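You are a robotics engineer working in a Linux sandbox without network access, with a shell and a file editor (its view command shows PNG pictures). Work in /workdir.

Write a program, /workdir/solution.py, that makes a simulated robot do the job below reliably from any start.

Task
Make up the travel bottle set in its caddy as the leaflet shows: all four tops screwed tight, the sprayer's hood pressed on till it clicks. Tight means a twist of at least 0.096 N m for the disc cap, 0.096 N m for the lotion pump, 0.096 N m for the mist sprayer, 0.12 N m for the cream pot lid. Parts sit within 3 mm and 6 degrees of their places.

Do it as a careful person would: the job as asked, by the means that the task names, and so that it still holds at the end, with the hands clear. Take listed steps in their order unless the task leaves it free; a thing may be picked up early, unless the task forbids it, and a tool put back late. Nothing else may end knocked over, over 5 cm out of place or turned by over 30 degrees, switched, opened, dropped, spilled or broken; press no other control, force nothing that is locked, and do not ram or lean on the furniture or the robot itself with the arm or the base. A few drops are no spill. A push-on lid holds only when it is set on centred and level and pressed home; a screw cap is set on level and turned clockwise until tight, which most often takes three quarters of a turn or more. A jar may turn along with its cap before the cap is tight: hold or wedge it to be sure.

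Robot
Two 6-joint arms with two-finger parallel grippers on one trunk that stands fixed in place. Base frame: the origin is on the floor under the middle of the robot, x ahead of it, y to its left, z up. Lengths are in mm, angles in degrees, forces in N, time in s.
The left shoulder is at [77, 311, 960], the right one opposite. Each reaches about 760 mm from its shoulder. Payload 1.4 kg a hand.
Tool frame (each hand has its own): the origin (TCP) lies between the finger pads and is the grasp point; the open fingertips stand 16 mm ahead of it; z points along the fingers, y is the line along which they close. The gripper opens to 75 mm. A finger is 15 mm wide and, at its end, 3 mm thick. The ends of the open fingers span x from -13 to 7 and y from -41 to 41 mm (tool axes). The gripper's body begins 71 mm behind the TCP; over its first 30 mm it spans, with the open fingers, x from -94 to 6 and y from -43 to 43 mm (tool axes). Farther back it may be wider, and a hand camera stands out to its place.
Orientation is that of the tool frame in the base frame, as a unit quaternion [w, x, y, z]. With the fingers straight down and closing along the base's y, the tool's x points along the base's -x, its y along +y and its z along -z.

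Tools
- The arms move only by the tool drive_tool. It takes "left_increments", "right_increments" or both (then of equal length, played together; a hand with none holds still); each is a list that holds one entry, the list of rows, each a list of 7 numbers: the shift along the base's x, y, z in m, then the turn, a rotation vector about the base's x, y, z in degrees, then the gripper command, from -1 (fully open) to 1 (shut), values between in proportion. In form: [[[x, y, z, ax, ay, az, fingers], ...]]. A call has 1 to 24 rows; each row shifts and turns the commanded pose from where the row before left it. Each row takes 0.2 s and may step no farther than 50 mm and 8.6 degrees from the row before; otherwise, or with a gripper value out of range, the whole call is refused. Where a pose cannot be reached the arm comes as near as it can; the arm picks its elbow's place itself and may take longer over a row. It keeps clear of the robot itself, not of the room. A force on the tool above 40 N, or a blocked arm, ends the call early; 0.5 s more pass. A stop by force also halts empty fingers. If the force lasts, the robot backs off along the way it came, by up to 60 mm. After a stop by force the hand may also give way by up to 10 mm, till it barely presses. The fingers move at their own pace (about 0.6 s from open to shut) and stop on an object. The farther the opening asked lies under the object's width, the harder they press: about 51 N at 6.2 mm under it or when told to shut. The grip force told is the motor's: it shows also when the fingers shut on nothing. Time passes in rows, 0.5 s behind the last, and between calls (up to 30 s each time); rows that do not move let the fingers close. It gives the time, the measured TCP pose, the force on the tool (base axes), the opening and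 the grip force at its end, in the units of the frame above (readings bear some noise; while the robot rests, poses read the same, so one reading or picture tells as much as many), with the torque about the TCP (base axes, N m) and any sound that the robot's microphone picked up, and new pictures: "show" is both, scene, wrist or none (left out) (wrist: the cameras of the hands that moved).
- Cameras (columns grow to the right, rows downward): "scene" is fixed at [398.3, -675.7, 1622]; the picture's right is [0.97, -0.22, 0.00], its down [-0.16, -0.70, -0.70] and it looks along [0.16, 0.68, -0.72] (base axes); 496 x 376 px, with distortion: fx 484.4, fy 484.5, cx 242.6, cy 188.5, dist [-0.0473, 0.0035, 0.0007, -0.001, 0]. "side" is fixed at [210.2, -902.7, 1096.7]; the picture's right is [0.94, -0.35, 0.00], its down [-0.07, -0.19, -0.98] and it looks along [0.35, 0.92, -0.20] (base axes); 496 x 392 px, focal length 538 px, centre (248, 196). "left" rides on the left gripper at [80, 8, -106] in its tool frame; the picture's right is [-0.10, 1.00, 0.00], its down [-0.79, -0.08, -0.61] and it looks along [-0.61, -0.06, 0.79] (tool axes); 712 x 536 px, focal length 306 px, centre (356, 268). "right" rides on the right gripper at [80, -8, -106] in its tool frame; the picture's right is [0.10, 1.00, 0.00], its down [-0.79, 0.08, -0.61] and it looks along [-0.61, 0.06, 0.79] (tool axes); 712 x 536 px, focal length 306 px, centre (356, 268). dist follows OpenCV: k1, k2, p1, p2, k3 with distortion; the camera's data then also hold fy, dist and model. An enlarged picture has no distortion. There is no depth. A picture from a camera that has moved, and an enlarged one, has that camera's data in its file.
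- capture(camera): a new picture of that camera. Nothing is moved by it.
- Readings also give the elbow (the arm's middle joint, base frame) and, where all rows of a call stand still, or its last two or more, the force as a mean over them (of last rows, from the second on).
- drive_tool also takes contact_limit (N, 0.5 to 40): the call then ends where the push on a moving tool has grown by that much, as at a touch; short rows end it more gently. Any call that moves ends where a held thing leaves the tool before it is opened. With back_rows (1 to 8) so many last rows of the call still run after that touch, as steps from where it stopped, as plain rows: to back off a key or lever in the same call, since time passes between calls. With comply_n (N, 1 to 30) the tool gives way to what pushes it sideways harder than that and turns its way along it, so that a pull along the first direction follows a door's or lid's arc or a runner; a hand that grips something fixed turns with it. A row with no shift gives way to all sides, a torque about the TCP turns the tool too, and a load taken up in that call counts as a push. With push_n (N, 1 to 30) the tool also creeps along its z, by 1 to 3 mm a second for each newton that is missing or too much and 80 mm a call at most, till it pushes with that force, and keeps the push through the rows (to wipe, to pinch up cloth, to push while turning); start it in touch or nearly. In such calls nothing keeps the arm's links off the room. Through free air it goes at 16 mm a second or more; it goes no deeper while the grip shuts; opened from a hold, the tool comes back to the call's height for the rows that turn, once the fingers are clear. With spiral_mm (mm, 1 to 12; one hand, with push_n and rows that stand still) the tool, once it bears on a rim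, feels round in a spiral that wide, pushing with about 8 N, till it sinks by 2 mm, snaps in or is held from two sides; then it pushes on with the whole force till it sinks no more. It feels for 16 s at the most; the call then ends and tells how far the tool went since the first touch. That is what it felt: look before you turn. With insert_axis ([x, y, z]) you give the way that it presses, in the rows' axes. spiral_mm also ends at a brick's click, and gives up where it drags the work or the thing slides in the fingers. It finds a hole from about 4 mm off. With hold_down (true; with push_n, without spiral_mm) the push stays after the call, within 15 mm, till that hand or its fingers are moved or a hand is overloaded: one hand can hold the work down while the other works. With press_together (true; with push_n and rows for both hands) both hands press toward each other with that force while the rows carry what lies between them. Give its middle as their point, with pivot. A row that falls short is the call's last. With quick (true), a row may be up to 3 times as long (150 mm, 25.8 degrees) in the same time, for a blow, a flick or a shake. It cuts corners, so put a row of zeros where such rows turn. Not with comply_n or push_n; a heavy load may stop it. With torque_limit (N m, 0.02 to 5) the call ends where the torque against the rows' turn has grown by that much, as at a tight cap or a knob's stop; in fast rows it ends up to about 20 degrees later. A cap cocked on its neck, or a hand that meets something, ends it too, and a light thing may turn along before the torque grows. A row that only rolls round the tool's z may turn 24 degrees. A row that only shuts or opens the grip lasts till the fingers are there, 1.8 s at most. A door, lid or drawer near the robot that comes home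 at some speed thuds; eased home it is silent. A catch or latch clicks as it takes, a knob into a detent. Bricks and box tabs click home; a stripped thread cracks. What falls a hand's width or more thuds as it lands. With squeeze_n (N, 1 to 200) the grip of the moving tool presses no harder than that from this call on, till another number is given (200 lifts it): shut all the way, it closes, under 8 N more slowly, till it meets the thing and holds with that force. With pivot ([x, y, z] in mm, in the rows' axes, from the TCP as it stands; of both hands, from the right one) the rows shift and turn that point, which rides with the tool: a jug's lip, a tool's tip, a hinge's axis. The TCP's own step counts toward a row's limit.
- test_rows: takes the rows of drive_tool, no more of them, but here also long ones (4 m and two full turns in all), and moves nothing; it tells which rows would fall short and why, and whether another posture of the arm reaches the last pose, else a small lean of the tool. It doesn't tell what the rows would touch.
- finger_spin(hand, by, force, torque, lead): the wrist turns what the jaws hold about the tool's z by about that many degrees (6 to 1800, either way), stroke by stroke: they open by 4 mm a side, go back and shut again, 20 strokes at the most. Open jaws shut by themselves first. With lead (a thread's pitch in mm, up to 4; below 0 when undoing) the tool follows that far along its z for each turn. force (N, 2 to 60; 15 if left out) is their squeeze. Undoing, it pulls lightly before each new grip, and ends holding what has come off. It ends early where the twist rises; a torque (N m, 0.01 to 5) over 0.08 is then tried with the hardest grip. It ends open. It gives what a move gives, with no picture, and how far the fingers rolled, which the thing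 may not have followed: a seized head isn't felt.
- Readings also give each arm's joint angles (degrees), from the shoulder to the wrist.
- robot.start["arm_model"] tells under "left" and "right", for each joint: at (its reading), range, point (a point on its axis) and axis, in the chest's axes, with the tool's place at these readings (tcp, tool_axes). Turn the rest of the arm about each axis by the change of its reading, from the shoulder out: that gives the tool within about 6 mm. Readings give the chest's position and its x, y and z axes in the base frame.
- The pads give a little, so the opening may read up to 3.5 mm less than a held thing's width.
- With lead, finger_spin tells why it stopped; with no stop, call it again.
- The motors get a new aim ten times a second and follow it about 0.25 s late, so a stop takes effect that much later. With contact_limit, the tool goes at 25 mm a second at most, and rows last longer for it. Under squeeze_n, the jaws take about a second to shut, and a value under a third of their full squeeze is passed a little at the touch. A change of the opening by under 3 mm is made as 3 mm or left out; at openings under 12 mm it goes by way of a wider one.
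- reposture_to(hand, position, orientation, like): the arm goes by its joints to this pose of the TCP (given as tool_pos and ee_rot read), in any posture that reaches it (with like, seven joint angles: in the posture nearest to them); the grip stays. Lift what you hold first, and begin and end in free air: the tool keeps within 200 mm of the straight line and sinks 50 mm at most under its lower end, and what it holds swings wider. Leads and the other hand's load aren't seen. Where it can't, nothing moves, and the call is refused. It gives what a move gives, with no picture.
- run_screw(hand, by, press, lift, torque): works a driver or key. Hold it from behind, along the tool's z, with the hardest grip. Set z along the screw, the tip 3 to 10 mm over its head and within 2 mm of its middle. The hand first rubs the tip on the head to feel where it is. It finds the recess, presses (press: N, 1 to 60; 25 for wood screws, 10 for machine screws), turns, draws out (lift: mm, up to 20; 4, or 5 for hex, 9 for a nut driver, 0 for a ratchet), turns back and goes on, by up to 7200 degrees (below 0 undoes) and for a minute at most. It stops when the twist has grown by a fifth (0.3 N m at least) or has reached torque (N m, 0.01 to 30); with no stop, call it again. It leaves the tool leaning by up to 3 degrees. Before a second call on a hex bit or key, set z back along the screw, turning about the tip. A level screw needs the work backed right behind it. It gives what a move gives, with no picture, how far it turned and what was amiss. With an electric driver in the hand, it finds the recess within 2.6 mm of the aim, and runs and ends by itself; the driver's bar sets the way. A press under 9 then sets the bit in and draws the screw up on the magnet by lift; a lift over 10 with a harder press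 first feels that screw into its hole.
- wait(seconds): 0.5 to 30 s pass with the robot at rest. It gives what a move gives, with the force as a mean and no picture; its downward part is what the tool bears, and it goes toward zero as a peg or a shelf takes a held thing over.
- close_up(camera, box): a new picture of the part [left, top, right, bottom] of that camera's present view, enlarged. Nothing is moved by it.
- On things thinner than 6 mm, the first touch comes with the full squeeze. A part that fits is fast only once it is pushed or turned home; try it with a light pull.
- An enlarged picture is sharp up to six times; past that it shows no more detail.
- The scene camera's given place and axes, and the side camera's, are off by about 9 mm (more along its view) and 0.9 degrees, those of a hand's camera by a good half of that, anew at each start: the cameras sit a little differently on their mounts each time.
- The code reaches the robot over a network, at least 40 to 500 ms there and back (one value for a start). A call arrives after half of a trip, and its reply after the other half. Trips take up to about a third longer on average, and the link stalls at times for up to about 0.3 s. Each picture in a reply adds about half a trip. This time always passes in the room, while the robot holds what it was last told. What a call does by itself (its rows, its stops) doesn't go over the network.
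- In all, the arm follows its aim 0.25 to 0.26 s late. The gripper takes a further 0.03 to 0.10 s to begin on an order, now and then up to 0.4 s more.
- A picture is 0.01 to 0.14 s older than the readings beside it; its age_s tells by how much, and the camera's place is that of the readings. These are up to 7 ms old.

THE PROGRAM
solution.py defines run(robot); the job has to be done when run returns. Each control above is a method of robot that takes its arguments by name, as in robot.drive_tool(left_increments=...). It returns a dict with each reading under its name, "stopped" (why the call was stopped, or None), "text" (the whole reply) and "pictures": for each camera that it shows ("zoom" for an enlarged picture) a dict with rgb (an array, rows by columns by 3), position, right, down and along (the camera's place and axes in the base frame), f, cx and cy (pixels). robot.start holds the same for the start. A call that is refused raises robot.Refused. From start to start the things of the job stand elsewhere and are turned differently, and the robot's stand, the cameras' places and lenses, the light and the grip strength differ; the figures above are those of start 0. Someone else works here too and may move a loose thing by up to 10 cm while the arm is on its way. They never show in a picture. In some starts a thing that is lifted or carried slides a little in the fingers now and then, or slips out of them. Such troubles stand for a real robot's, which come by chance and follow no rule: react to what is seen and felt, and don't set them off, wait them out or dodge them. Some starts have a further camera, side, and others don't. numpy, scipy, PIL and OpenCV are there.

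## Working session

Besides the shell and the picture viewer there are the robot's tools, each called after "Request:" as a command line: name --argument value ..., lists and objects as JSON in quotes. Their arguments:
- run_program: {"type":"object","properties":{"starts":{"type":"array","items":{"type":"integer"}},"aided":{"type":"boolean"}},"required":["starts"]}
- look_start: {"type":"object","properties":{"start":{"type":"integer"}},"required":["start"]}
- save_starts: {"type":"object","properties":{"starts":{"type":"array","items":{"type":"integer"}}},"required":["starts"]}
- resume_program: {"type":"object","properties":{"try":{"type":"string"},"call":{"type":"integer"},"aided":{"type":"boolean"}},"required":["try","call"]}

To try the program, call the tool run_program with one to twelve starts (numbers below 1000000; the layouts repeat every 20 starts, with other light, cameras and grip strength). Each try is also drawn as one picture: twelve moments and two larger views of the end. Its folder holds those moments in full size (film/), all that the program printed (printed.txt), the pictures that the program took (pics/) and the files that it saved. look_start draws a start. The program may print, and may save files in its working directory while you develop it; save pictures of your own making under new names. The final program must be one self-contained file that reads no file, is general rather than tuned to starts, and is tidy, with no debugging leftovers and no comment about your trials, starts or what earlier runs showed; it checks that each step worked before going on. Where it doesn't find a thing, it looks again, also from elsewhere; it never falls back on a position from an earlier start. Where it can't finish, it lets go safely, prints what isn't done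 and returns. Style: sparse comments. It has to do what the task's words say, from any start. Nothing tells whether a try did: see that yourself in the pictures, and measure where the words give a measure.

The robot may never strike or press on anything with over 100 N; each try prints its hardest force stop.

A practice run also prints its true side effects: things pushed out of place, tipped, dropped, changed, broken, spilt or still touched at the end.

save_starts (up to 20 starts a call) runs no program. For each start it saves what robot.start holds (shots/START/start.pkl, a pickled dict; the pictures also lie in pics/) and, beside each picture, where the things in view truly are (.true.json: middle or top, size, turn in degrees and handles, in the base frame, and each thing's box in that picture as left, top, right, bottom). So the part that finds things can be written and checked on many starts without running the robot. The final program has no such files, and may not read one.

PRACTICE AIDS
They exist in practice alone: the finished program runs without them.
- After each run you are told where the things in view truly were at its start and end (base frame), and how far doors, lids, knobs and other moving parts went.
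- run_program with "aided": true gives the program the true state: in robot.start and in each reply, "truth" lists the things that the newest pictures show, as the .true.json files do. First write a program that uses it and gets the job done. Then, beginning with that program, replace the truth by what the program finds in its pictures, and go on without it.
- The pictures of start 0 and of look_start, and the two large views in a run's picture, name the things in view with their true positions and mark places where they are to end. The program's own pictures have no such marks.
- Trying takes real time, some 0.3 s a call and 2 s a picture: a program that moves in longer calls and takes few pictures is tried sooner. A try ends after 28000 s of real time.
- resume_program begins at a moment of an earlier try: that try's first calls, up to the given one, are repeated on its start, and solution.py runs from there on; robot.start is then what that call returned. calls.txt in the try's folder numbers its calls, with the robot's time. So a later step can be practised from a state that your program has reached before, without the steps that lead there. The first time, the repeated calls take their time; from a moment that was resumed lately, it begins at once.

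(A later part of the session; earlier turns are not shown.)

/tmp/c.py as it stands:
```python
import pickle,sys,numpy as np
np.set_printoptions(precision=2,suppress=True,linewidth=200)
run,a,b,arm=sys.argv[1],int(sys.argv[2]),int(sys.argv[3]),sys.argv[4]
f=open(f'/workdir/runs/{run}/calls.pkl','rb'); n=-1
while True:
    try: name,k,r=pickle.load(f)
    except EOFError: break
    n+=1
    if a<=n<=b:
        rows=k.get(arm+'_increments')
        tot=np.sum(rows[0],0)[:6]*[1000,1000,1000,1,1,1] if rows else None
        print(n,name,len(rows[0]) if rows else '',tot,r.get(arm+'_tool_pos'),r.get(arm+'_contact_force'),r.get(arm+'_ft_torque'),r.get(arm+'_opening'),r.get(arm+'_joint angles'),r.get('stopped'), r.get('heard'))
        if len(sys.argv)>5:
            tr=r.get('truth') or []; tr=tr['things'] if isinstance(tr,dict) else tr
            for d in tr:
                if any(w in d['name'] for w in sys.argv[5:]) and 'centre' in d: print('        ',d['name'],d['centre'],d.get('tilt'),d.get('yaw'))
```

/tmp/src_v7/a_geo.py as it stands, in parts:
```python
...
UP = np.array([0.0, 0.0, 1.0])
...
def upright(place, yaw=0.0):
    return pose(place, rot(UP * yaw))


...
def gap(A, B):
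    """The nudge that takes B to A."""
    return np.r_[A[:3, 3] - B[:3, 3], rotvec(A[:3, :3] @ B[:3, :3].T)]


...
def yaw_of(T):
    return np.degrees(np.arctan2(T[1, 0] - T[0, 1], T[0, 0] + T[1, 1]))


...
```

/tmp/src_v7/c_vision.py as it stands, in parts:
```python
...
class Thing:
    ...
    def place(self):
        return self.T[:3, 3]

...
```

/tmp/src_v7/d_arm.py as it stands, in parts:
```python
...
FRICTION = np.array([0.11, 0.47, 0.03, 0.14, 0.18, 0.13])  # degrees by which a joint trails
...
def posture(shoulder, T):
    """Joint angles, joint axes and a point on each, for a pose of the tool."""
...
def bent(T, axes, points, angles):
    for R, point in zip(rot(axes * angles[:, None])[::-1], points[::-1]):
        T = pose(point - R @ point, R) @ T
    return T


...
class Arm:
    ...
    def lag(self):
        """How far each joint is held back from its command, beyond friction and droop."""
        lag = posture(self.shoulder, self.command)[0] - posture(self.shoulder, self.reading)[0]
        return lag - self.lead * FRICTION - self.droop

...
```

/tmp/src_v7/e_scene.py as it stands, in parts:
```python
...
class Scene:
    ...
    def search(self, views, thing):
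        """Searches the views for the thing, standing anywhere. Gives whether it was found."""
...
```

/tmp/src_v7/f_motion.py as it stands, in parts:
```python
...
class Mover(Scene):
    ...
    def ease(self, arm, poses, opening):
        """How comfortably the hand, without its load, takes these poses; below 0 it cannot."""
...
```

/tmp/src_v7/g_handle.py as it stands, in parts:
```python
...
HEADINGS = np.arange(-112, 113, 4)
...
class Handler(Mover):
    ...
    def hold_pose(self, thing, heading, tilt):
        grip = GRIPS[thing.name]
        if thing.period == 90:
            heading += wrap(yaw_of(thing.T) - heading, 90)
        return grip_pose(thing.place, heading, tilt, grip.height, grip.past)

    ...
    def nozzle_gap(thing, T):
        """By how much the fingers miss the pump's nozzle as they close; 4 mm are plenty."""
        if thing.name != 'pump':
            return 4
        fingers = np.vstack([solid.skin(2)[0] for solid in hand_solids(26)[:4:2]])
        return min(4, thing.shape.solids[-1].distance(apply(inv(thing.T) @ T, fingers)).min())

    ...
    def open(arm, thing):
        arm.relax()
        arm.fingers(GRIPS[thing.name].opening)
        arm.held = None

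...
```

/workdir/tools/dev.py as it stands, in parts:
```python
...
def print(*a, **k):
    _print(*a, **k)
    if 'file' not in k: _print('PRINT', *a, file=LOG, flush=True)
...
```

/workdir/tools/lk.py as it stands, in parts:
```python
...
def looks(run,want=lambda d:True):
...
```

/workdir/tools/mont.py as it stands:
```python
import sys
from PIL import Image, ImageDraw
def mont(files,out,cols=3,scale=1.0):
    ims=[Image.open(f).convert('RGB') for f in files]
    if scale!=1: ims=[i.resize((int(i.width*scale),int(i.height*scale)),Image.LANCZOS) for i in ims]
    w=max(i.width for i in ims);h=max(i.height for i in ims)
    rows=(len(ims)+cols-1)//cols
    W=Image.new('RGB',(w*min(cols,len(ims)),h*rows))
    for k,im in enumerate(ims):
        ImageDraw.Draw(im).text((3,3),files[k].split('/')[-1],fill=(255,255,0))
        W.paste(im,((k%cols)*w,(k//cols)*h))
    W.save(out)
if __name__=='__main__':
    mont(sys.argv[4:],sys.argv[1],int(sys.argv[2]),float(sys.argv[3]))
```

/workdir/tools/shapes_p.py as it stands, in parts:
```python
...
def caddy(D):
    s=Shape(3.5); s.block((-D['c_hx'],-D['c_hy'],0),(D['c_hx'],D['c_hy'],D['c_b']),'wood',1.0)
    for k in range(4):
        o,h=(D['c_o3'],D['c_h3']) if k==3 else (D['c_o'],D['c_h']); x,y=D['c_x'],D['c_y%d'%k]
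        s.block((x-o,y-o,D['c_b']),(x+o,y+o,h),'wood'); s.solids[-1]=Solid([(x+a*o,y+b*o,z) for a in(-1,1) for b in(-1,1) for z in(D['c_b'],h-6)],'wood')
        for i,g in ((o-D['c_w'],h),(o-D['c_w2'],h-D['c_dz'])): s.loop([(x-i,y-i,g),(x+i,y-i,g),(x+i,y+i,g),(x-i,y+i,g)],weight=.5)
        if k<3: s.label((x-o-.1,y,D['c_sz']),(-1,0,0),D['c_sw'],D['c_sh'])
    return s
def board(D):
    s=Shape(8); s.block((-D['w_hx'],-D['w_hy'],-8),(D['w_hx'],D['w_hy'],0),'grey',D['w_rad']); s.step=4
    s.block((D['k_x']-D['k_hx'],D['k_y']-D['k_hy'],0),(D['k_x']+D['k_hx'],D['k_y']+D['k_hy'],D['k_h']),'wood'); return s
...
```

```bash
cd /workdir; grep -n "def pump_shape" -A16 src/*.py | cut -d- -f3- ; grep -n "def hand_solids" -A22 src/*.py | cut -d- -f3-; cat > /tmp/e.py <<'E'
import sys; sys.path.insert(0,'/workdir/tools')
from lk import *
import re
for run in ('026_start51','026_start56','026_start59','026_start50','026_start55'):
  L=open('/workdir/runs/%s/log.txt'%run).read(); n=int(re.search(r'STATE pump_on call (\d+)',L)[1])
  for S,arm,named,truth,d,reset in looks(run,lambda d:d['n']>n+15):
    top=S.named['pump']; top.local=upright(76.8*UP,0); print(run,'board z',S.board.place[2].round(),'caddy',S.caddy.place.round())
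    if run.endswith('51'):
        print('rel ',' '.join('%4d'%a for a in range(-180,1,10)))
        for tilt in (44,50,56,62,66,70,76):
            print('t%d '%tilt,' '.join('%4.1f'%S.nozzle_gap(top,S.hold_pose(top,yaw_of(top.T)+a,tilt)) for a in range(-180,1,10)))
    for a in S.arms:
      for tilt in (50,56,62,66,70,76,82):
        ok=[h for h in HEADINGS if S.ease(a,[S.hold_pose(top,h,tilt)],58)>2]
        if ok: print('   ',a.name,tilt,ok[0],ok[-1],len(ok)*4)
    break
E
cd tools; python3 /tmp/e.py
```

```text
src/b_models.py:113:def pump_shape():
    s = collar_shape()
    s.drum(3.9, 16.6, 27.8, 'white')
    s.drum(8.47, 27.8, 36.2, 'orange', 1.4)
    s.ring(8.47, 27.8)
    s.block((-20, -3, 30), (-7, 3, 36), 'orange', 1.2)
    return s.finish(3.0)


def sprayer_shape():
    s = collar_shape()
    s.drum(9.5, 16.6, 24.3, 'white', 2.0)
    s.drum(5.87, 24.3, 36.2, 'blue', 1.2)
    s.ring(5.87, 24.3)
    return s.finish(3.0)


src/b_models.py:133:def hand_solids(opening):
    """Fingers and body, as far as the hand's own camera sees them."""
    tip = [(x, y, 15.5) for x in (6.5, -7) for y in (-0.3, 2.2)]
    knee = [(x, y, -11) for x in (6.5, -31) for y in (0, 6.5)]
    root = [(x, y, z) for x, z in ((6.5, -54), (6.5, -63), (-72, -54), (-90, -63)) for y in (2.5, 25)]
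    fingers = [Solid((np.array(part) + (0, opening / 2, 0)) * (1, side, 1), 'finger')
               for side in (1, -1) for part in (tip + knee, knee + root)]
    return fingers + [Solid(grid((-94, 7), (-47, 47), (-60, -100)), 'finger')]


@cache
def hand_points(opening, camera):
    """Points all over the hand, for keeping it clear of things."""
    fingers, body = hand_solids(opening)[:4], hand_solids(opening)[4]
    wrist = Solid(grid((-85, -5), (-40, 40), (-100, -200)), 'finger')
    eye = Solid(camera + grid((-12, 16), (-13, 13), (-16, 12)), 'finger')
    stalk = Solid(np.vstack([camera + grid((-8, 8), (-10, 10), (-25, -8)), grid((-5,), (-10, 10), (-150, -115))]), 'finger')
    spacings = zip(fingers + [body, wrist, eye, stalk], (4, 8, 4, 8, 12, 25, 8, 15))
    return np.vstack([part for solid, spacing in spacings for part in (solid.skin(spacing)[0], solid.corners)])


def finger_shape(opening):
    s = Shape(2.0)
026_start51 board z 721.0 caddy [658. 125. 721.]
rel  -180 -170 -160 -150 -140 -130 -120 -110 -100  -90  -80  -70  -60  -50  -40  -30  -20  -10    0
t44   4.0  4.0  4.0  4.0  1.6 -0.8 -2.2 -2.1 -2.4 -2.4 -2.3 -2.4 -2.8 -1.7  0.8  3.4  4.0  4.0  4.0
t50   4.0  4.0  4.0  4.0  3.6  1.2 -1.1 -2.4 -1.8 -2.4 -2.1 -2.0 -2.3 -2.5 -0.1  2.3  4.0  4.0  4.0
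t56   4.0  4.0  4.0  4.0  4.0  3.1  1.1 -1.2 -2.6 -2.6 -2.5 -2.8 -2.2 -2.7 -0.8  1.5  4.0  4.0  4.0
t62   4.0  4.0  4.0  4.0  4.0  4.0  2.9  1.4 -1.0 -2.8 -2.7 -2.2 -2.2 -2.2 -1.4  1.0  3.9  4.0  4.0
t66   4.0  4.0  4.0  4.0  4.0  4.0  4.0  2.6  0.9 -1.4 -2.7 -2.7 -2.6 -2.2 -1.3  1.0  3.5  4.0  4.0
t70   4.0  4.0  4.0  4.0  4.0  4.0  4.0  3.9  2.3  0.3 -1.8 -2.2 -2.3 -2.9 -1.4  0.9  3.5  4.0  4.0
t76   4.0  4.0  4.0  4.0  4.0  4.0  4.0  4.0  4.0  2.7  0.5 -1.6 -2.2 -2.3 -1.2  1.0  3.5  4.0  4.0
    left 50 -60 28 92
    left 56 -64 36 104
    left 62 -68 40 112
    left 66 -72 44 88
    left 70 -72 44 80
    left 76 -28 48 80
    left 82 -28 40 72
    right 70 36 40 8
    right 76 20 56 40
    right 82 12 40 32
026_start56 board z 722.0 caddy [648. 110. 722.]
    left 50 -56 28 88
    left 56 -64 36 104
    left 62 -68 40 112
    left 66 -68 40 84
    left 70 -72 44 80
    left 76 -28 48 80
    left 82 -28 40 72
    right 76 24 52 32
    right 82 16 40 28
026_start59 board z 754.0 caddy [676. 108. 754.]
    left 50 -60 32 96
    left 56 -68 36 108
    left 62 -72 40 116
    left 66 -72 44 92
    left 70 -72 44 84
    left 76 -28 48 80
    left 82 -28 40 72
    right 70 24 52 32
    right 76 16 64 52
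    right 82 8 40 36
026_start50 board z 771.0 caddy [676. 103. 771.]
    left 50 -64 36 104
    left 56 -68 40 112
    left 62 -72 44 120
    left 66 -72 48 96
    left 70 -76 48 92
    left 76 -28 48 80
    left 82 -28 40 72
    right 70 28 48 24
    right 76 20 60 44
    right 82 12 40 32
026_start55 board z 784.0 caddy [649. 108. 784.]
    left 50 -60 28 92
    left 56 -64 32 100
    left 62 -72 36 112
    left 66 -72 40 88
    left 70 -76 40 80
    left 76 -32 44 80
    left 82 -28 36 68
    right 70 28 44 20
    right 76 16 56 44
    right 82 12 36 28
```

```bash
cd /workdir; grep -n "closed pump 23.3" -B14 -A16 runs/026_start51/log.txt | cut -c1-200 | grep -v est-true
```

```text
378-#571 t=945 look right innov [-0.05  1.68 -0.07  0.06 -0.09  0.17] all 0.89 board:1.00/75 0.8s
379-   review caddy 0.33/5.8 0.76/3322 block 0.72/6.0 0.95/988 green -0.08/5.7 0.98/595 orange 0.03/4.9 0.95/463 blue 0.14/4.6 0.86/878 pot 0.39/4.7 0.81/1215 disc 0.10/6.0 0.96/622 lid 0.89/5.4 0.90/
380-   review caddy 0.32/5.8 0.77/3325 block 0.71/6.0 0.95/988 green -0.08/5.7 0.97/596 orange 0.03/4.9 0.95/464 blue 0.14/4.6 0.87/879 pot 0.39/4.7 0.81/1221 disc 0.10/6.0 0.97/622 lid 0.89/5.4 0.90/
381-SWING left 56 -64 36
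382-#576 t=964 look left innov [-0.05 -0.14  0.45  0.04 -0.05  0.01] all 0.90 board:1.00/20 caddy:0.92/461[-0.1 -0.5 -0.  -0.   0.   0.1] orange:0.91/86[-0.1 -0.6 -0.  -0.  -0.  -0.2] pump:0.85/164[-0
386-#578 t=966 look left innov [-0.17  0.34 -0.18  0.01  0.01  0.04] all 0.88 board:0.93/14 pump:0.82/173[ 0.1 -0.2 -0.   0.   0.  -0.3] 0.8s
388-#580 t=968 look left innov [ 0.1  -0.03  0.39  0.04 -0.02  0.07] all 0.87 board:1.00/6 caddy:0.87/412[ 0.1 -0.4 -0.   0.   0.  -0.1] pump:0.78/190[ 0.  -0.4  0.  -0.  -0.  -0.4] 0.9s
391-   height 79.5 yaw -41 caddy [658.69 124.84 721.15] 0.5
392:      closed pump 23.3 [ 5.57 -1.42  8.77 -0.11 -0.29  0.11]
393-      lowered [ 5.62 -1.42  9.36 -0.22 -0.42 -0.03]
394-#591 t=985 look left innov [ 0.03  0.   -0.23  0.01 -0.02  0.05] all 0.88 board:1.00/6 pump:0.83/174[ 0.7 -0.4  0.   0.  -0.   0.4] 0.8s
396-      closed pump 23.9 [ 5.16 -1.1   8.36 -0.11 -0.3   0.14]
397-      lowered [ 5.14 -1.23  8.36 -0.11 -0.3   0.17]
398-#602 t=1001 look left innov [-0.12  0.23 -0.11  0.06  0.03  0.  ] all 0.85 board:0.83/6 pump:0.78/171[ 0.1 -0.3 -0.1 -0.   0.   0.7] 0.9s
400-      closed pump 22.7 [ 5.09 -1.5   9.74 -0.28 -0.76  0.09]
401-      lowered [ 5.08 -1.65  9.44 -0.43 -0.73  0.1 ]
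402-   stroke pump 45 [-0.04 -0.04 -0.03  0.03 -0.04  0.03] base 0.04 15.5
403-#620 t=1028 look left innov [-0.11 -0.14  0.96 -0.09 -0.09 -0.06] all 0.84 board:1.00/34 caddy:0.85/234[-0.5  0.6 -0.  -0.  -0.  -0. ] disc:0.60/104 pump:0.81/177[-0.8  1.6 -0.3 -0.  -0.   3.1] 0.
406-   height 78.8 yaw -80 caddy [658.24 125.18 721.15] 0.4
407-      closed pump 24.8 [ 2.26 -0.55  8.4   0.01 -0.07 -0.  ]
408-      lowered [ 2.26 -0.55  8.4   0.01 -0.07 -0.  ]
```

```bash
cd /workdir; python3 /tmp/c.py 026_start51 579 592 left | cut -c1-200;python3 /tmp/c.py 026_start51 620 632 left | cut -c1-200; python3 tools/mont.py /tmp/m.png 2 1 runs/026_start51/ov/{580,591,620,631}.jpg; ls runs/026_start51/ov | tr '\n' ' '
```

```text
579 drive_tool 4 [ 0.31  0.87  0.53 -0.26 -0.12 -8.02] [655.8, 146.9, 853.4] [-1.0, 0.1, -0.9] [0.06, 0.03, -0.01] 57.5 [12.6, 48.3, 0.0, 80.8, -3.7, 82.4, -4.1] None None
580 capture  None None None None None None None None
581 drive_tool 3 [ 2.13 -0.83  9.83 -0.3  -1.11 -0.06] [656.6, 146.4, 855.9] [0.8, 0.2, 0.8] [0.0, 0.02, 0.0] 57.5 [12.6, 48.2, 0.0, 80.5, -3.5, 82.0, -4.2] None None
582 drive_tool 4 [ 0.09  0.18 -0.03  0.14 -0.03  0.16] [657.5, 146.5, 857.1] [1.7, 0.1, 0.4] [-0.01, 0.02, 0.04] 57.5 [12.6, 48.2, 0.0, 80.3, -3.5, 82.0, -4.2] None None
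583 drive_tool 4 [-0.25 -1.04 -0.02  0.07 -0.02 -0.02] [657.5, 145.8, 857.6] [0.6, -0.1, 0.3] [-0.03, 0.03, 0.0] 57.5 [12.7, 48.2, 0.0, 80.3, -3.6, 82.3, -4.4] None None
584 drive_tool 4 [-0.57 -1.53 -0.58 -0.15  0.1  -0.32] [656.4, 145.9, 856.2] [1.2, -0.4, 0.2] [0.01, -0.01, -0.02] 57.5 [12.7, 48.0, 0.0, 80.9, -4.1, 82.2, -4.4] None None
585 drive_tool 4 [-0.99  0.08 -5.57  0.09  0.53 -0.04] [657.9, 144.4, 858.8] [0.4, -0.1, 0.4] [0.05, 0.0, 0.04] 57.5 [12.8, 48.1, 0.0, 80.4, -3.9, 82.2, -4.4] None None
586 drive_tool 4 [-0.36  0.43 -2.54  0.06  0.24  0.03] [657.0, 145.0, 856.5] [0.8, 0.8, -0.2] [-0.05, 0.01, -0.01] 57.5 [12.8, 48.2, 0.0, 80.4, -3.6, 82.2, -4.4] None None
587 drive_tool 6 [0. 0. 0. 0. 0. 0.] [656.8, 144.8, 855.6] [-0.8, 0.4, -0.5] [-0.01, 0.03, -0.01] 23.3 [12.8, 48.3, 0.0, 80.4, -3.6, 82.1, -4.6] None None
588 drive_tool 3 [ 1.69  0.38  8.77 -0.19 -0.82  0.07] [657.1, 145.8, 856.2] [-0.1, 0.6, -1.3] [0.01, -0.03, 0.04] 23.1 [12.7, 48.3, 0.0, 80.4, -3.7, 82.1, -4.6] None None
589 drive_tool 3 [ 5.53 -0.57  9.61 -0.23 -0.43  0.04] [659.1, 145.5, 861.6] [-0.5, 0.6, -2.2] [-0.03, -0.03, -0.01] 23.1 [12.7, 48.2, 0.0, 79.0, -2.0, 82.1, -4.6] None None
590 drive_tool 3 [0. 0. 0. 0. 0. 0.] [660.6, 144.7, 864.4] [-0.3, -0.3, -0.5] [0.02, -0.01, 0.01] 58.2 [12.7, 48.2, 0.0, 78.5, -1.8, 82.1, -4.6] None None
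591 capture  None None None None None None None None
592 drive_tool 4 [ -5.04   0.82 -11.57   0.4    0.63   0.12] [658.1, 146.2, 858.8] [1.5, -0.6, 1.1] [-0.02, -0.02, -0.02] 58.2 [12.6, 48.2, 0.0, 80.0, -3.2, 82.1, -4.6] None None
620 capture  None None None None None None None None
621 drive_tool 3 [-0.92  1.33 -0.74 -0.14 -0.01 -0.23] [657.5, 152.0, 859.2] [1.8, 0.0, 0.3] [0.02, -0.01, 0.0] 57.8 [4.8, 61.4, 0.0, 51.8, 27.7, 45.4, -39.3] None None
622 drive_tool 4 [ 0.07  0.03  0.01  0.04 -0.08 -0.06] [657.0, 152.6, 858.0] [1.7, -0.5, 0.0] [-0.03, 0.04, 0.01] 57.8 [4.8, 61.2, 0.0, 52.4, 27.3, 45.3, -39.3] None None
623 drive_tool 3 [-0.   -0.    0.01 -0.   -0.   -0.  ] [657.0, 152.6, 858.0] [1.8, -0.2, -0.1] [0.04, -0.02, 0.03] 57.8 [4.8, 61.2, 0.0, 52.4, 27.3, 45.3, -39.3] None None
624 drive_tool 3 [0. 0. 0. 0. 0. 0.] [657.0, 152.6, 858.0] [1.7, -1.0, -0.4] [0.01, 0.02, 0.02] 57.8 [4.8, 61.2, 0.0, 52.4, 27.3, 45.3, -39.3] None None
625 drive_tool 3 [0. 0. 0. 0. 0. 0.] [657.0, 152.7, 858.0] [1.2, 0.6, -0.4] [0.03, 0.04, 0.04] 57.8 [4.8, 61.2, 0.0, 52.4, 27.3, 45.3, -39.3] None None
626 drive_tool 3 [-0. -0.  0. -0. -0. -0.] [657.0, 152.7, 858.0] [1.5, -0.8, 0.4] [0.02, 0.0, -0.02] 57.8 [4.8, 61.2, 0.0, 52.4, 27.3, 45.3, -39.3] None None
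627 drive_tool 6 [0. 0. 0. 0. 0. 0.] [656.2, 152.9, 857.7] [0.8, -0.3, 0.1] [-0.02, -0.02, 0.0] 24.8 [4.8, 61.1, 0.0, 52.7, 27.2, 45.3, -39.3] None None
628 drive_tool 3 [-0.   -0.    0.01 -0.   -0.   -0.  ] [656.2, 152.9, 857.7] [-0.3, -0.1, -1.0] [-0.01, -0.01, -0.03] 24.8 [4.8, 61.1, 0.0, 52.7, 27.2, 45.3, -39.3] None None
629 drive_tool 3 [ 1.92 -0.52  8.48  0.01 -0.08 -0.  ] [656.9, 152.6, 866.1] [-0.6, -0.4, -0.7] [-0.01, -0.01, 0.02] 24.8 [4.8, 61.3, 0.0, 50.3, 29.8, 45.3, -39.3] None None
630 drive_tool 3 [0. 0. 0. 0. 0. 0.] [658.3, 152.5, 867.0] [0.2, 0.2, 0.5] [-0.02, 0.01, 0.02] 57.8 [4.8, 61.2, 0.0, 50.4, 29.2, 45.3, -39.3] None None
631 capture  None None None None None None None None
632 drive_tool 4 [-1.2   0.11 -7.64 -0.1   0.12 -0.04] [657.8, 152.3, 861.3] [1.4, 0.9, 0.2] [0.05, 0.01, 0.02] 57.8 [4.8, 61.1, 0.0, 52.0, 27.5, 45.3, -39.3] None None
013.jpg 015.jpg 017.jpg 021.jpg 023.jpg 025.jpg 028.jpg 030.jpg 034.jpg 038.jpg 040.jpg 042.jpg 048.jpg 050.jpg 053.jpg 070.jpg 073.jpg 075.jpg 077.jpg 085.jpg 087.jpg 090.jpg 1000.jpg 1002.jpg 1011.jpg 1013.jpg 1016.jpg 1027.jpg 1033.jpg 1035.jpg 1045.jpg 1055.jpg 1064.jpg 1066.jpg 1069.jpg 1089.jpg 1092.jpg 110.jpg 1107.jpg 1112.jpg 1114.jpg 1120.jpg 1122.jpg 1125.jpg 113.jpg 1144.jpg 1147.jpg 1149.jpg 115.jpg 1151.jpg 117.jpg 1174.jpg 1191.jpg 1208.jpg 1223.jpg 123.jpg 1237.jpg 125.jpg 1252.jpg 1266.jpg 128.jpg 1281.jpg 1310.jpg 1313.jpg 1318.jpg 1320.jpg 1322.jpg 1325.jpg 1327.jpg 1329.jpg 151.jpg 154.jpg 156.jpg 158.jpg 164.jpg 166.jpg 169.jpg 180.jpg 184.jpg 187.jpg 189.jpg 197.jpg 200.jpg 203.jpg 231.jpg 234.jpg 236.jpg 238.jpg 254.jpg 275.jpg 297.jpg 313.jpg 328.jpg 349.jpg 369.jpg 372.jpg 375.jpg 377.jpg 379.jpg 385.jpg 387.jpg 390.jpg 395.jpg 414.jpg 417.jpg 419.jpg 421.jpg 434.jpg 447.jpg 468.jpg 488.jpg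 502.jpg 508.jpg 517.jpg 525.jpg 547.jpg 560.jpg 562.jpg 564.jpg 567.jpg 569.jpg 571.jpg 576.jpg 578.jpg 580.jpg 591.jpg 602.jpg 620.jpg 631.jpg 642.jpg 655.jpg 668.jpg 670.jpg 672.jpg 675.jpg 677.jpg 679.jpg 684.jpg 686.jpg 688.jpg 699.jpg 722.jpg 741.jpg 762.jpg 765.jpg 771.jpg 773.jpg 780.jpg 782.jpg 785.jpg 791.jpg 813.jpg 819.jpg 821.jpg 823.jpg 836.jpg 852.jpg 869.jpg 883.jpg 902.jpg 918.jpg 938.jpg 953.jpg 968.jpg 991.jpg 994.jpg 
```

```bash
cd /workdir/tools; cat > /tmp/e.py <<'E'
import sys; sys.path.insert(0,'/workdir/tools')
from lk import *
np.set_printoptions(precision=2,suppress=True,linewidth=200)
for S,arm,named,truth,d,reset in looks('026_start51',lambda d:380<d['n']<730):
    if arm.name=='left': print(d['n'],'q',posture(arm.shoulder,arm.reading)[0].round(),'droop',arm.droop,'lag',arm.lag(),'cmd-read',gap(arm.command,arm.reading))
E
python3 /tmp/e.py; python3 /tmp/c.py 026_start51 545 556 left | cut -c1-200
```

```text
384 q [-39.  69.  47.  -9.  25.  -7.] droop [-0.31  0.02 -0.25  0.1   0.4   0.12] lag [-0.08  0.04 -0.17  0.04  0.06 -0.02] cmd-read [-0.74 -2.46  7.71 -0.23 -0.55  0.16]
386 q [-15.  38. 100. -31.   2.  -1.] droop [-0.28 -0.09 -0.17  0.14  0.38  0.16] lag [ 0.03 -0.11  0.08  0.05 -0.03  0.04] cmd-read [-0.25 -0.74 -2.48  0.42  0.17 -0.06]
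389 q [-15.  39. 100. -33.   1.  -0.] droop [-0.27 -0.13 -0.36  0.11  0.36  0.11] lag [-0.05 -0.01 -0.09 -0.11  0.11 -0.16] cmd-read [ 1.57 -1.71  3.57  0.04 -0.43  0.05]
394 q [-15.  45. 101. -40.   2.  -0.] droop [-0.33 -0.05 -0.26 -0.08  0.43 -0.07] lag [-0.06  0.09  0.17 -0.17  0.05 -0.04] cmd-read [-0.75 -3.47 -3.31 -0.02  0.06  0.21]
413 q [-15.  39. 116. -49.   2.  -1.] droop [-0.54 -0.11  0.28 -0.34  0.77 -0.09] lag [-0.05  0.02  0.27 -0.25  0.   -0.05] cmd-read [-1.87 -3.95  4.31 -0.19 -0.7   0.29]
416 q [-15.  36.  96.  -6.   1.  -1.] droop [-0.55 -0.06  0.16 -0.3   0.71 -0.11] lag [-0.    0.05 -0.12  0.04 -0.06 -0.01] cmd-read [-1.14 -2.98 -4.08  0.15  0.32  0.08]
418 q [-15.  48.  82.  -5.   1.  -1.] droop [-0.5  -0.14  0.11 -0.24  0.56 -0.08] lag [ 0.04 -0.08 -0.05  0.06 -0.15  0.03] cmd-read [-1.35 -2.84 -2.8   0.16  0.23 -0.14]
420 q [-18.  49.  79.  -1.  17. -12.] droop [-0.44 -0.06 -0.03 -0.12  0.53 -0.21] lag [ 0.06  0.07 -0.14  0.11 -0.03 -0.13] cmd-read [-1.37 -3.33 -3.66  0.13  0.23  0.33]
433 q [ -5.  63.  51.  28. -45.  40.] droop [-0.44 -0.06 -0.03 -0.12  0.53 -0.21] lag [-0.15 -1.49  2.62 -1.83  0.19 -0.47] cmd-read [-1.3  -5.51  7.21  0.24 -0.95  0.31]
446 q [-24.  65.  45.  34.  44. -43.] droop [-0.37  0.09 -0.34  0.15  0.37 -0.43] lag [ 0.07  0.15 -0.31  0.27 -0.15 -0.22] cmd-read [-1.42 -3.49 -3.65  0.03  0.05  0.27]
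467 q [-22.  56.  63.  16.  35. -30.] droop [-0.35  0.38 -1.4   0.95  0.5  -0.46] lag [ 0.03 -0.11  0.61 -0.49  0.15  0.03] cmd-read [-0.69 -2.6  -2.94  0.33  0.08  0.49]
487 q [ -6.  59.  58.  21. -42.  35.] droop [-0.36  0.19 -0.31  0.37  0.33 -0.02] lag [ 0.06 -0.81  1.86 -1.53 -0.07 -0.33] cmd-read [-1.31 -3.35  3.34  0.03 -0.5   0.15]
501 q [ -5.  63.  53.  27. -45.  40.] droop [-0.35 -0.44  0.21 -0.15  0.48 -0.19] lag [ 0.01 -0.63  0.52 -0.52  0.15 -0.16] cmd-read [ 1.97 -3.17 11.42  0.3  -1.28  0.33]
507 q [ -5.  61.  53.  27. -45.  39.] droop [-0.34 -0.63  0.76 -0.76  0.42 -0.29] lag [-0.12 -0.08  0.25 -0.28  0.18 -0.1 ] cmd-read [-0.48 -2.76 -2.29  0.18 -0.22  0.06]
516 q [ -5.  61.  54.  26. -45.  39.] droop [-0.36 -0.57  1.22 -1.    0.24 -0.26] lag [-0.06  0.09  0.12 -0.06  0.01  0.01] cmd-read [-1.09 -4.63  2.86  0.12 -0.52 -0.04]
524 q [-24.  65.  46.  34.  44. -43.] droop [-0.36 -0.49  1.07 -0.88  0.28 -0.31] lag [ 0.11  0.66 -1.54  1.29 -0.25 -0.03] cmd-read [-1.83 -2.95 -4.12  0.13  0.33  0.04]
546 q [-12.  49.  80.  -3. -12.   7.] droop [-0.34  0.02 -1.84  1.49  0.42 -0.44] lag [ 0.01 -0.01  1.93 -1.49  0.11  0.48] cmd-read [ 0.11 -2.84  4.15  0.24 -0.52  0.19]
559 q [-21.  24.  73.  72.  -1.  -1.] droop [-0.34  0.02 -1.84  1.49  0.42 -0.44] lag [ 0.01  0.23  1.8  -1.43 -0.19  0.21] cmd-read [-1.38 -1.58  1.31  0.3  -0.15 -0.  ]
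561 q [-14.  43.  52.  69.  -3.   6.] droop [-0.34  0.02 -1.84  1.49  0.42 -0.44] lag [ 0.03 -0.38  2.14 -1.59 -0.3   0.31] cmd-read [-0.61 -1.98  5.02 -0.23 -0.69 -0.22]
563 q [-31.  24.  84.  47.  15. -32.] droop [-0.34  0.02 -1.84  1.49  0.42 -0.44] lag [-0.35  0.14  1.75 -1.28  0.1  -0.17] cmd-read [-2.12 -4.04 -4.23  0.54  0.2   0.14]
575 q [-15.  36.  95.  -5.   1.  -2.] droop [-0.34  0.02 -1.84  1.49  0.42 -0.44] lag [ 0.08 -0.25  2.21 -1.85 -0.23  0.53] cmd-read [-1.48 -2.34 -3.6   0.21  0.09 -0.04]
577 q [-14.  48.  81.  -4.   1.  -1.] droop [-0.34  0.02 -1.84  1.49  0.42 -0.44] lag [-0.01 -0.12  1.66 -1.48 -0.22  0.55] cmd-read [-0.67 -2.18 -2.8   0.28  0.24 -0.36]
579 q [-13.  48.  80.  -4.  -8.   4.] droop [-0.34  0.02 -1.84  1.49  0.42 -0.44] lag [ 0.05 -0.23  1.98 -1.67 -0.21  0.56] cmd-read [-1.26 -1.31 -3.37  0.28  0.24 -0.29]
590 q [-13.  48.  78.  -2.  -8.   5.] droop [-0.34  0.02 -1.84  1.49  0.42 -0.44] lag [ 0.03 -0.02  2.08 -2.07  0.03 -0.09] cmd-read [ 1.22 -2.01  5.1  -0.36 -0.81  0.25]
601 q [-13.  49.  79.  -2.  -8.   5.] droop [-0.34  0.02 -1.84  1.49  0.42 -0.44] lag [-0.03 -0.04  1.28 -1.35  0.19 -0.07] cmd-read [ 2.37 -4.2   8.69 -0.25 -0.93  0.18]
619 q [ -5.  62.  52.  28. -45.  39.] droop [-0.34  0.02 -1.84  1.49  0.42 -0.44] lag [-0.04 -0.31  2.46 -2.17 -0.17 -0.07] cmd-read [ 0.76 -2.36  4.75 -0.   -0.48  0.34]
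630 q [ -5.  61.  50.  30. -45.  39.] droop [-0.34  0.02 -1.84  1.49  0.42 -0.44] lag [ 0.   -0.12  2.27 -1.99  0.06  0.04] cmd-read [ 0.82 -1.82  3.71  0.07 -0.56  0.12]
641 q [ -5.  62.  49.  30. -45.  39.] droop [-0.34  0.02 -1.84  1.49  0.42 -0.44] lag [-0.02 -0.33  2.91 -2.46  0.18  0.04] cmd-read [ 0.26 -2.13  2.64  0.15 -0.61  0.14]
654 q [ -5.  62.  51.  28. -44.  39.] droop [-0.34  0.02 -1.84  1.49  0.42 -0.44] lag [ 0.03 -0.72  3.05 -2.37 -0.29  0.07] cmd-read [-0.6  -3.84  5.77 -0.04 -0.59  0.06]
667 q [-21.  24.  74.  71.  -1.  -1.] droop [-0.36  0.16 -1.32  0.87  0.35 -0.37] lag [-0.02  0.14  0.52 -0.62 -0.07  0.07] cmd-read [ 0.81 -2.71 -1.26  0.47  0.19  0.02]
669 q [-15.  42.  54.  68.  -3.   6.] droop [-0.24  0.35 -1.03  0.58  0.23 -0.18] lag [ 0.12  0.19  0.28 -0.29 -0.12  0.2 ] cmd-read [ 1.76 -0.88  2.79 -0.14 -0.48 -0.18]
671 q [-31.  24.  85.  46.  15. -32.] droop [-0.38  0.42 -0.6   0.26  0.21 -0.29] lag [-0.14  0.07  0.43 -0.32 -0.02 -0.11] cmd-read [-0.87 -4.33 -5.96  0.37  0.33 -0.02]
683 q [-16.  35. 105. -21.   1.  -1.] droop [-0.53  0.08  0.12 -0.11  0.52 -0.23] lag [ 0.33 -0.08  0.09 -0.03 -0.19  0.24] cmd-read [-1.7  -1.21 -5.12  0.26  0.37  0.19]
685 q [-15.  47.  91. -19.   1.  -1.] droop [-0.38  0.   -0.27  0.28  0.33 -0.03] lag [ 0.15 -0.08 -0.39  0.39 -0.19  0.2 ] cmd-read [ 0.26 -1.19 -1.91  0.37  0.44 -0.3 ]
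687 q [ -4.  59.  63.  14. -49.  36.] droop [-0.33 -0.09 -0.07 -0.07  0.3  -0.04] lag [ 0.04 -0.09  0.2  -0.35 -0.03 -0.01] cmd-read [-0.49 -1.6  -3.12  0.1   0.05 -0.15]
698 q [-26.  65.  49.  29.  52. -45.] droop [-0.3  -0.07  0.25 -0.33  0.17 -0.14] lag [ 0.03  0.89 -2.28  1.74  0.22 -0.28] cmd-read [-0.33 -3.13 -2.46  0.37  0.2   0.23]
721 q [-26.  66.  48.  30.  52. -45.] droop [-0.23  0.39 -1.22  0.99  0.27 -0.39] lag [ 0.01  0.27 -0.38  0.19  0.03  0.  ] cmd-read [-0.8  -2.5  -3.15  0.35  0.28  0.21]
545 drive_tool 3 [0. 0. 0. 0. 0. 0.] [657.3, 152.3, 853.9] [1.4, -0.8, -0.5] [0.03, -0.03, 0.0] 58.0 [4.3, 70.4, 0.0, 33.7, 43.7, 42.0, -46.8] None None
546 drive_tool 11 [ 0.29 -9.22  4.95  0.3  -1.17 41.52] [656.1, 144.6, 856.4] [1.8, -0.1, 0.3] [0.01, -0.01, -0.01] 58.0 [11.9, 48.5, 0.0, 79.7, -2.7, 78.1, -7.0] None None
547 capture  None None None None None None None None
548 drive_tool 4 [ 0.7   2.9  -0.31 -0.05 -0.12 -0.  ] [657.3, 145.4, 857.9] [1.2, -0.2, -0.3] [0.03, 0.02, -0.01] 58.0 [11.8, 48.5, 0.0, 79.6, -2.7, 78.1, -7.0] None None
549 drive_tool 4 [-0.04  0.05  0.07 -0.1   0.02 -0.1 ] [658.2, 145.6, 858.8] [0.8, -0.3, -0.1] [-0.02, -0.03, -0.03] 58.0 [11.8, 48.5, 0.0, 79.6, -3.0, 78.0, -7.0] None None
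550 drive_tool 4 [-0.19  0.12 -1.18  0.    0.12 -0.02] [657.1, 146.6, 857.5] [0.7, -0.3, -0.5] [0.02, 0.0, 0.0] 58.0 [11.7, 48.4, 0.0, 79.8, -2.9, 78.0, -7.1] None None
551 drive_tool 4 [-0.32  0.47 -2.48  0.05  0.23  0.04] [657.2, 147.0, 856.7] [-1.0, -0.6, 0.3] [0.0, -0.01, 0.0] 58.0 [11.6, 48.5, 0.0, 80.0, -3.3, 78.0, -7.1] None None
552 drive_tool 4 [ 0.09  0.2   0.2  -0.   -0.02  0.02] [658.3, 146.4, 858.6] [0.2, -0.6, -0.2] [0.01, 0.0, 0.02] 58.0 [11.7, 48.5, 0.0, 79.6, -2.9, 78.0, -7.1] None None
553 drive_tool 4 [ 0.17 -0.23  1.31 -0.02 -0.12 -0.02] [658.6, 146.3, 859.1] [1.0, -0.5, 0.4] [0.0, 0.0, -0.03] 58.0 [11.7, 48.5, 0.0, 79.5, -2.9, 78.0, -7.1] None None
554 drive_tool 6 [0. 0. 0. 0. 0. 0.] [659.1, 146.3, 859.2] [-0.8, -0.2, -0.4] [-0.04, -0.06, 0.01] 15.5 [11.7, 48.5, 0.0, 79.7, -3.5, 77.9, -7.1] None None
555 drive_tool 3 [ 6.8  -1.91 12.09 -0.59 -0.97  0.12] [661.4, 146.6, 864.9] [0.4, -0.2, -0.3] [0.0, 0.01, -0.02] 15.5 [11.6, 48.5, 0.0, 78.1, -1.6, 77.9, -7.0] None None
556 drive_tool 3 [0. 0. 0. 0. 0. 0.] [662.2, 146.2, 866.0] [0.6, 0.2, -0.5] [0.02, 0.04, -0.01] 33.6 [11.6, 48.4, 0.0, 78.1, -1.9, 77.9, -7.0] None None
```

```bash
cd /workdir/tools; cat > /tmp/e.py <<'E'
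import sys; sys.path.insert(0,'/workdir/tools')
from lk import *
import glob
np.set_printoptions(precision=2,suppress=True,linewidth=200)
allr=[]
for run in sorted(glob.glob('/workdir/runs/026_*'))[:8]:
    run=run.split('/')[-1]; R={'left':[], 'right':[]}
    for S,arm,named,truth,d,reset in looks(run):
        q,axes,points=posture(arm.shoulder,arm.reading)
        r=gap(arm.command,bent(arm.reading,axes,points,arm.lead*FRICTION))
        R[arm.name].append(np.r_[r,q,arm.held is not None,np.abs(arm.lag()).max(),arm.lead])
    for k,v in R.items():
        v=np.array(v); m=np.median(v[:,:6],0); print(run,k,len(v),'median',m,'sd',v[:,:6].std(0),'gated',(v[:,13]>1.5).sum())
        v[:,:6]-=m; allr.append(v)
v=np.vstack(allr)
for lo,hi in((30,50),(50,60),(60,75),(75,95),(95,140)):
    s=(v[:,8]>=lo)&(v[:,8]<hi); print('J3',lo,hi,s.sum(),'mean',v[s,:6].mean(0),'sd',v[s,:6].std(0))
for h in(0,1):
    s=v[:,12]==h; print('held',h,s.sum(),'mean',v[s,:6].mean(0),'sd',v[s,:6].std(0))
for lo,hi in((-2,-.9),(-.9,0),(0,.9),(.9,2)):
    s=(v[:,15]>=lo)&(v[:,15]<hi); print('lead2',lo,hi,s.sum(),'mean',v[s,:6].mean(0),'sd',v[s,:6].std(0))
E
python3 /tmp/e.py; grep -n "^def gap\|^def nudged" -A6 ../src/a_geo.py
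```

```text
026_start49 left 98 median [ 1.24 -0.28  0.67 -0.03 -0.22 -0.1 ] sd [1.42 1.   2.19 0.19 0.29 0.15] gated 4
026_start49 right 42 median [-0.47  0.41  1.14 -0.04 -0.13 -0.1 ] sd [1.18 0.77 1.42 0.18 0.21 0.14] gated 5
026_start50 left 102 median [ 0.44  1.2   0.52 -0.04 -0.2   0.07] sd [1.17 1.24 2.26 0.18 0.28 0.17] gated 4
026_start50 right 27 median [ 0.73  0.23  1.18  0.05 -0.23  0.03] sd [0.8  0.64 1.23 0.11 0.18 0.11] gated 0
026_start51 left 122 median [ 0.33 -2.3   1.18  0.07 -0.15  0.07] sd [1.54 1.22 2.29 0.18 0.33 0.16] gated 31
026_start51 right 44 median [-0.66  0.37  1.91  0.   -0.18 -0.03] sd [1.06 0.9  1.75 0.15 0.22 0.11] gated 1
026_start52 left 98 median [ 1.86 -0.5   2.62 -0.02 -0.25 -0.05] sd [1.23 1.   2.31 0.17 0.3  0.18] gated 2
026_start52 right 37 median [-0.34  0.72  1.43  0.02 -0.2   0.03] sd [0.86 0.8  1.35 0.14 0.2  0.16] gated 0
026_start53 left 102 median [ 0.18  0.73  1.32 -0.12 -0.18 -0.04] sd [1.46 0.93 2.39 0.22 0.33 0.15] gated 12
026_start53 right 29 median [ 0.88 -0.    1.52  0.03 -0.25  0.17] sd [1.08 0.62 1.94 0.15 0.27 0.17] gated 3
026_start54 left 99 median [ 0.69 -0.66  2.6  -0.05 -0.13  0.02] sd [1.25 0.84 2.53 0.2  0.3  0.14] gated 4
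026_start54 right 26 median [ 0.19 -0.06  2.7   0.17 -0.12  0.  ] sd [0.89 0.78 1.83 0.17 0.22 0.19] gated 2
026_start55 left 98 median [ 0.62 -0.8   3.85 -0.07 -0.2   0.01] sd [1.31 0.87 2.08 0.18 0.29 0.15] gated 0
026_start55 right 39 median [ 0.57  0.23  1.3   0.07 -0.02 -0.05] sd [0.9  0.68 1.64 0.19 0.22 0.17] gated 1
026_start56 left 120 median [ 2.34 -1.45  1.69 -0.24  0.03 -0.01] sd [1.53 0.95 1.63 0.24 0.33 0.2 ] gated 9
026_start56 right 41 median [ 0.09  0.61  2.19  0.14 -0.14 -0.01] sd [1.08 0.76 1.75 0.16 0.3  0.15] gated 0
J3 30 50 330 mean [ 0.42 -0.06  0.82 -0.04 -0.09  0.04] sd [1.08 0.8  1.95 0.19 0.26 0.15]
J3 50 60 157 mean [-0.02 -0.07  0.17  0.03  0.   -0.04] sd [1.21 1.06 2.24 0.2  0.33 0.17]
J3 60 75 137 mean [-0.21  0.2  -0.65  0.01  0.01  0.01] sd [1.46 0.9  2.38 0.18 0.36 0.16]
J3 75 95 248 mean [-0.49  0.18 -0.83  0.01  0.08 -0.02] sd [1.19 1.03 1.83 0.17 0.25 0.16]
J3 95 140 249 mean [ 0.02 -0.   -0.3   0.   -0.01 -0.03] sd [1.44 1.04 1.76 0.19 0.28 0.16]
held 0 875 mean [-0.09  0.02 -0.33  0.01  0.04  0.  ] sd [1.28 0.97 1.95 0.18 0.26 0.17]
held 1 249 mean [ 0.28  0.1   0.86 -0.04 -0.18 -0.01] sd [1.32 0.95 2.26 0.21 0.32 0.15]
lead2 -2 -0.9 323 mean [-0.61  0.01 -1.18  0.02  0.13 -0.  ] sd [1.29 1.03 2.12 0.2  0.3  0.15]
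lead2 -0.9 0 24 mean [-0.32  0.16 -1.17  0.07  0.13 -0.09] sd [1.02 0.99 3.25 0.17 0.3  0.17]
lead2 0 0.9 33 mean [-0.07 -0.09  0.04 -0.02 -0.03 -0.04] sd [1.11 0.63 2.17 0.16 0.33 0.13]
lead2 0.9 2 744 mean [ 0.27  0.05  0.45 -0.02 -0.07  0.  ] sd [1.22 0.94 1.79 0.18 0.26 0.16]
56:def nudged(T, d):
57-    """T shifted by d[:3] and turned about its own origin by d[3:]."""
58-    return pose(T[:3, 3] + d[:3], rot(d[3:]) @ T[:3, :3])
59-
60-
61:def gap(A, B):
62-    """The nudge that takes B to A."""
63-    return np.r_[A[:3, 3] - B[:3, 3], rotvec(A[:3, :3] @ B[:3, :3].T)]
64-
65-
66-def shifted(T, shift):
67-    return pose(T[:3, 3] + shift, T[:3, :3])
```

```bash
cd /workdir/tools; cat > /tmp/e.py <<'E'
import sys; sys.path.insert(0,'/workdir/tools')
from lk import *
import glob
np.set_printoptions(precision=2,suppress=True,linewidth=200)
X=[];Y=[];W=np.array([1/1.2,1/1,1/1.8,1/.18,1/.25,1/.16])
for run in sorted(glob.glob('/workdir/runs/02[56]_*')):
    run=run.split('/')[-1]; R={'left':[], 'right':[]}
    for S,arm,named,truth,d,reset in looks(run):
        q,axes,points=posture(arm.shoulder,arm.reading)
        r=gap(arm.command,bent(arm.reading,axes,points,arm.lead*FRICTION))
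        J=np.vstack([np.radians(np.cross(axes,arm.reading[:3,3]-points)).T,axes.T])
        if np.abs(r[:3]).max()<12: R[arm.name].append((r,J*arm.lead))
    for k,v in R.items():
        r=np.array([a for a,b in v]); A=np.array([b for a,b in v]); r=r-r.mean(0); A=A-A.mean(0)
        X.append((A*W[:,None]).reshape(-1,6)); Y.append((r*W).ravel())
        if k=='left': print(run,k,len(v),FRICTION+np.linalg.lstsq(X[-1],Y[-1],rcond=None)[0])
X=np.vstack(X);Y=np.concatenate(Y); c=np.linalg.lstsq(X,Y,rcond=None)[0]; print(FRICTION,FRICTION+c,Y.std(),(Y-X@c).std())
E
python3 /tmp/e.py
```

```text
025_start40 left 97 [0.12 0.46 0.22 0.36 0.22 0.19]
025_start41 left 99 [0.09 0.45 0.17 0.2  0.19 0.17]
025_start42 left 100 [0.11 0.46 0.11 0.17 0.18 0.14]
025_start43 left 106 [0.12 0.42 0.22 0.2  0.19 0.15]
025_start44 left 96 [0.09 0.42 0.16 0.22 0.14 0.13]
025_start45 left 105 [0.09 0.43 0.17 0.17 0.15 0.14]
025_start46 left 101 [0.11 0.44 0.12 0.14 0.18 0.19]
025_start47 left 107 [0.08 0.41 0.16 0.21 0.18 0.15]
025_start48 left 125 [0.12 0.47 0.16 0.24 0.2  0.2 ]
025_start58 left 108 [0.13 0.38 0.16 0.18 0.23 0.18]
026_start49 left 98 [0.14 0.41 0.2  0.21 0.21 0.13]
026_start50 left 102 [0.11 0.47 0.17 0.22 0.19 0.2 ]
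026_start51 left 122 [0.1  0.4  0.23 0.22 0.17 0.2 ]
026_start52 left 98 [0.13 0.42 0.16 0.21 0.2  0.16]
026_start53 left 102 [0.11 0.41 0.16 0.16 0.18 0.15]
026_start54 left 99 [0.1  0.41 0.17 0.12 0.19 0.15]
026_start55 left 98 [0.09 0.37 0.19 0.23 0.11 0.15]
026_start56 left 120 [0.14 0.4  0.16 0.13 0.19 0.19]
026_start57 left 98 [0.11 0.42 0.18 0.24 0.2  0.19]
026_start59 left 111 [0.1  0.39 0.14 0.18 0.16 0.19]
[0.11 0.47 0.03 0.14 0.18 0.13] [0.11 0.42 0.16 0.21 0.19 0.18] 1.0779924025648646 1.0118286745920222
```

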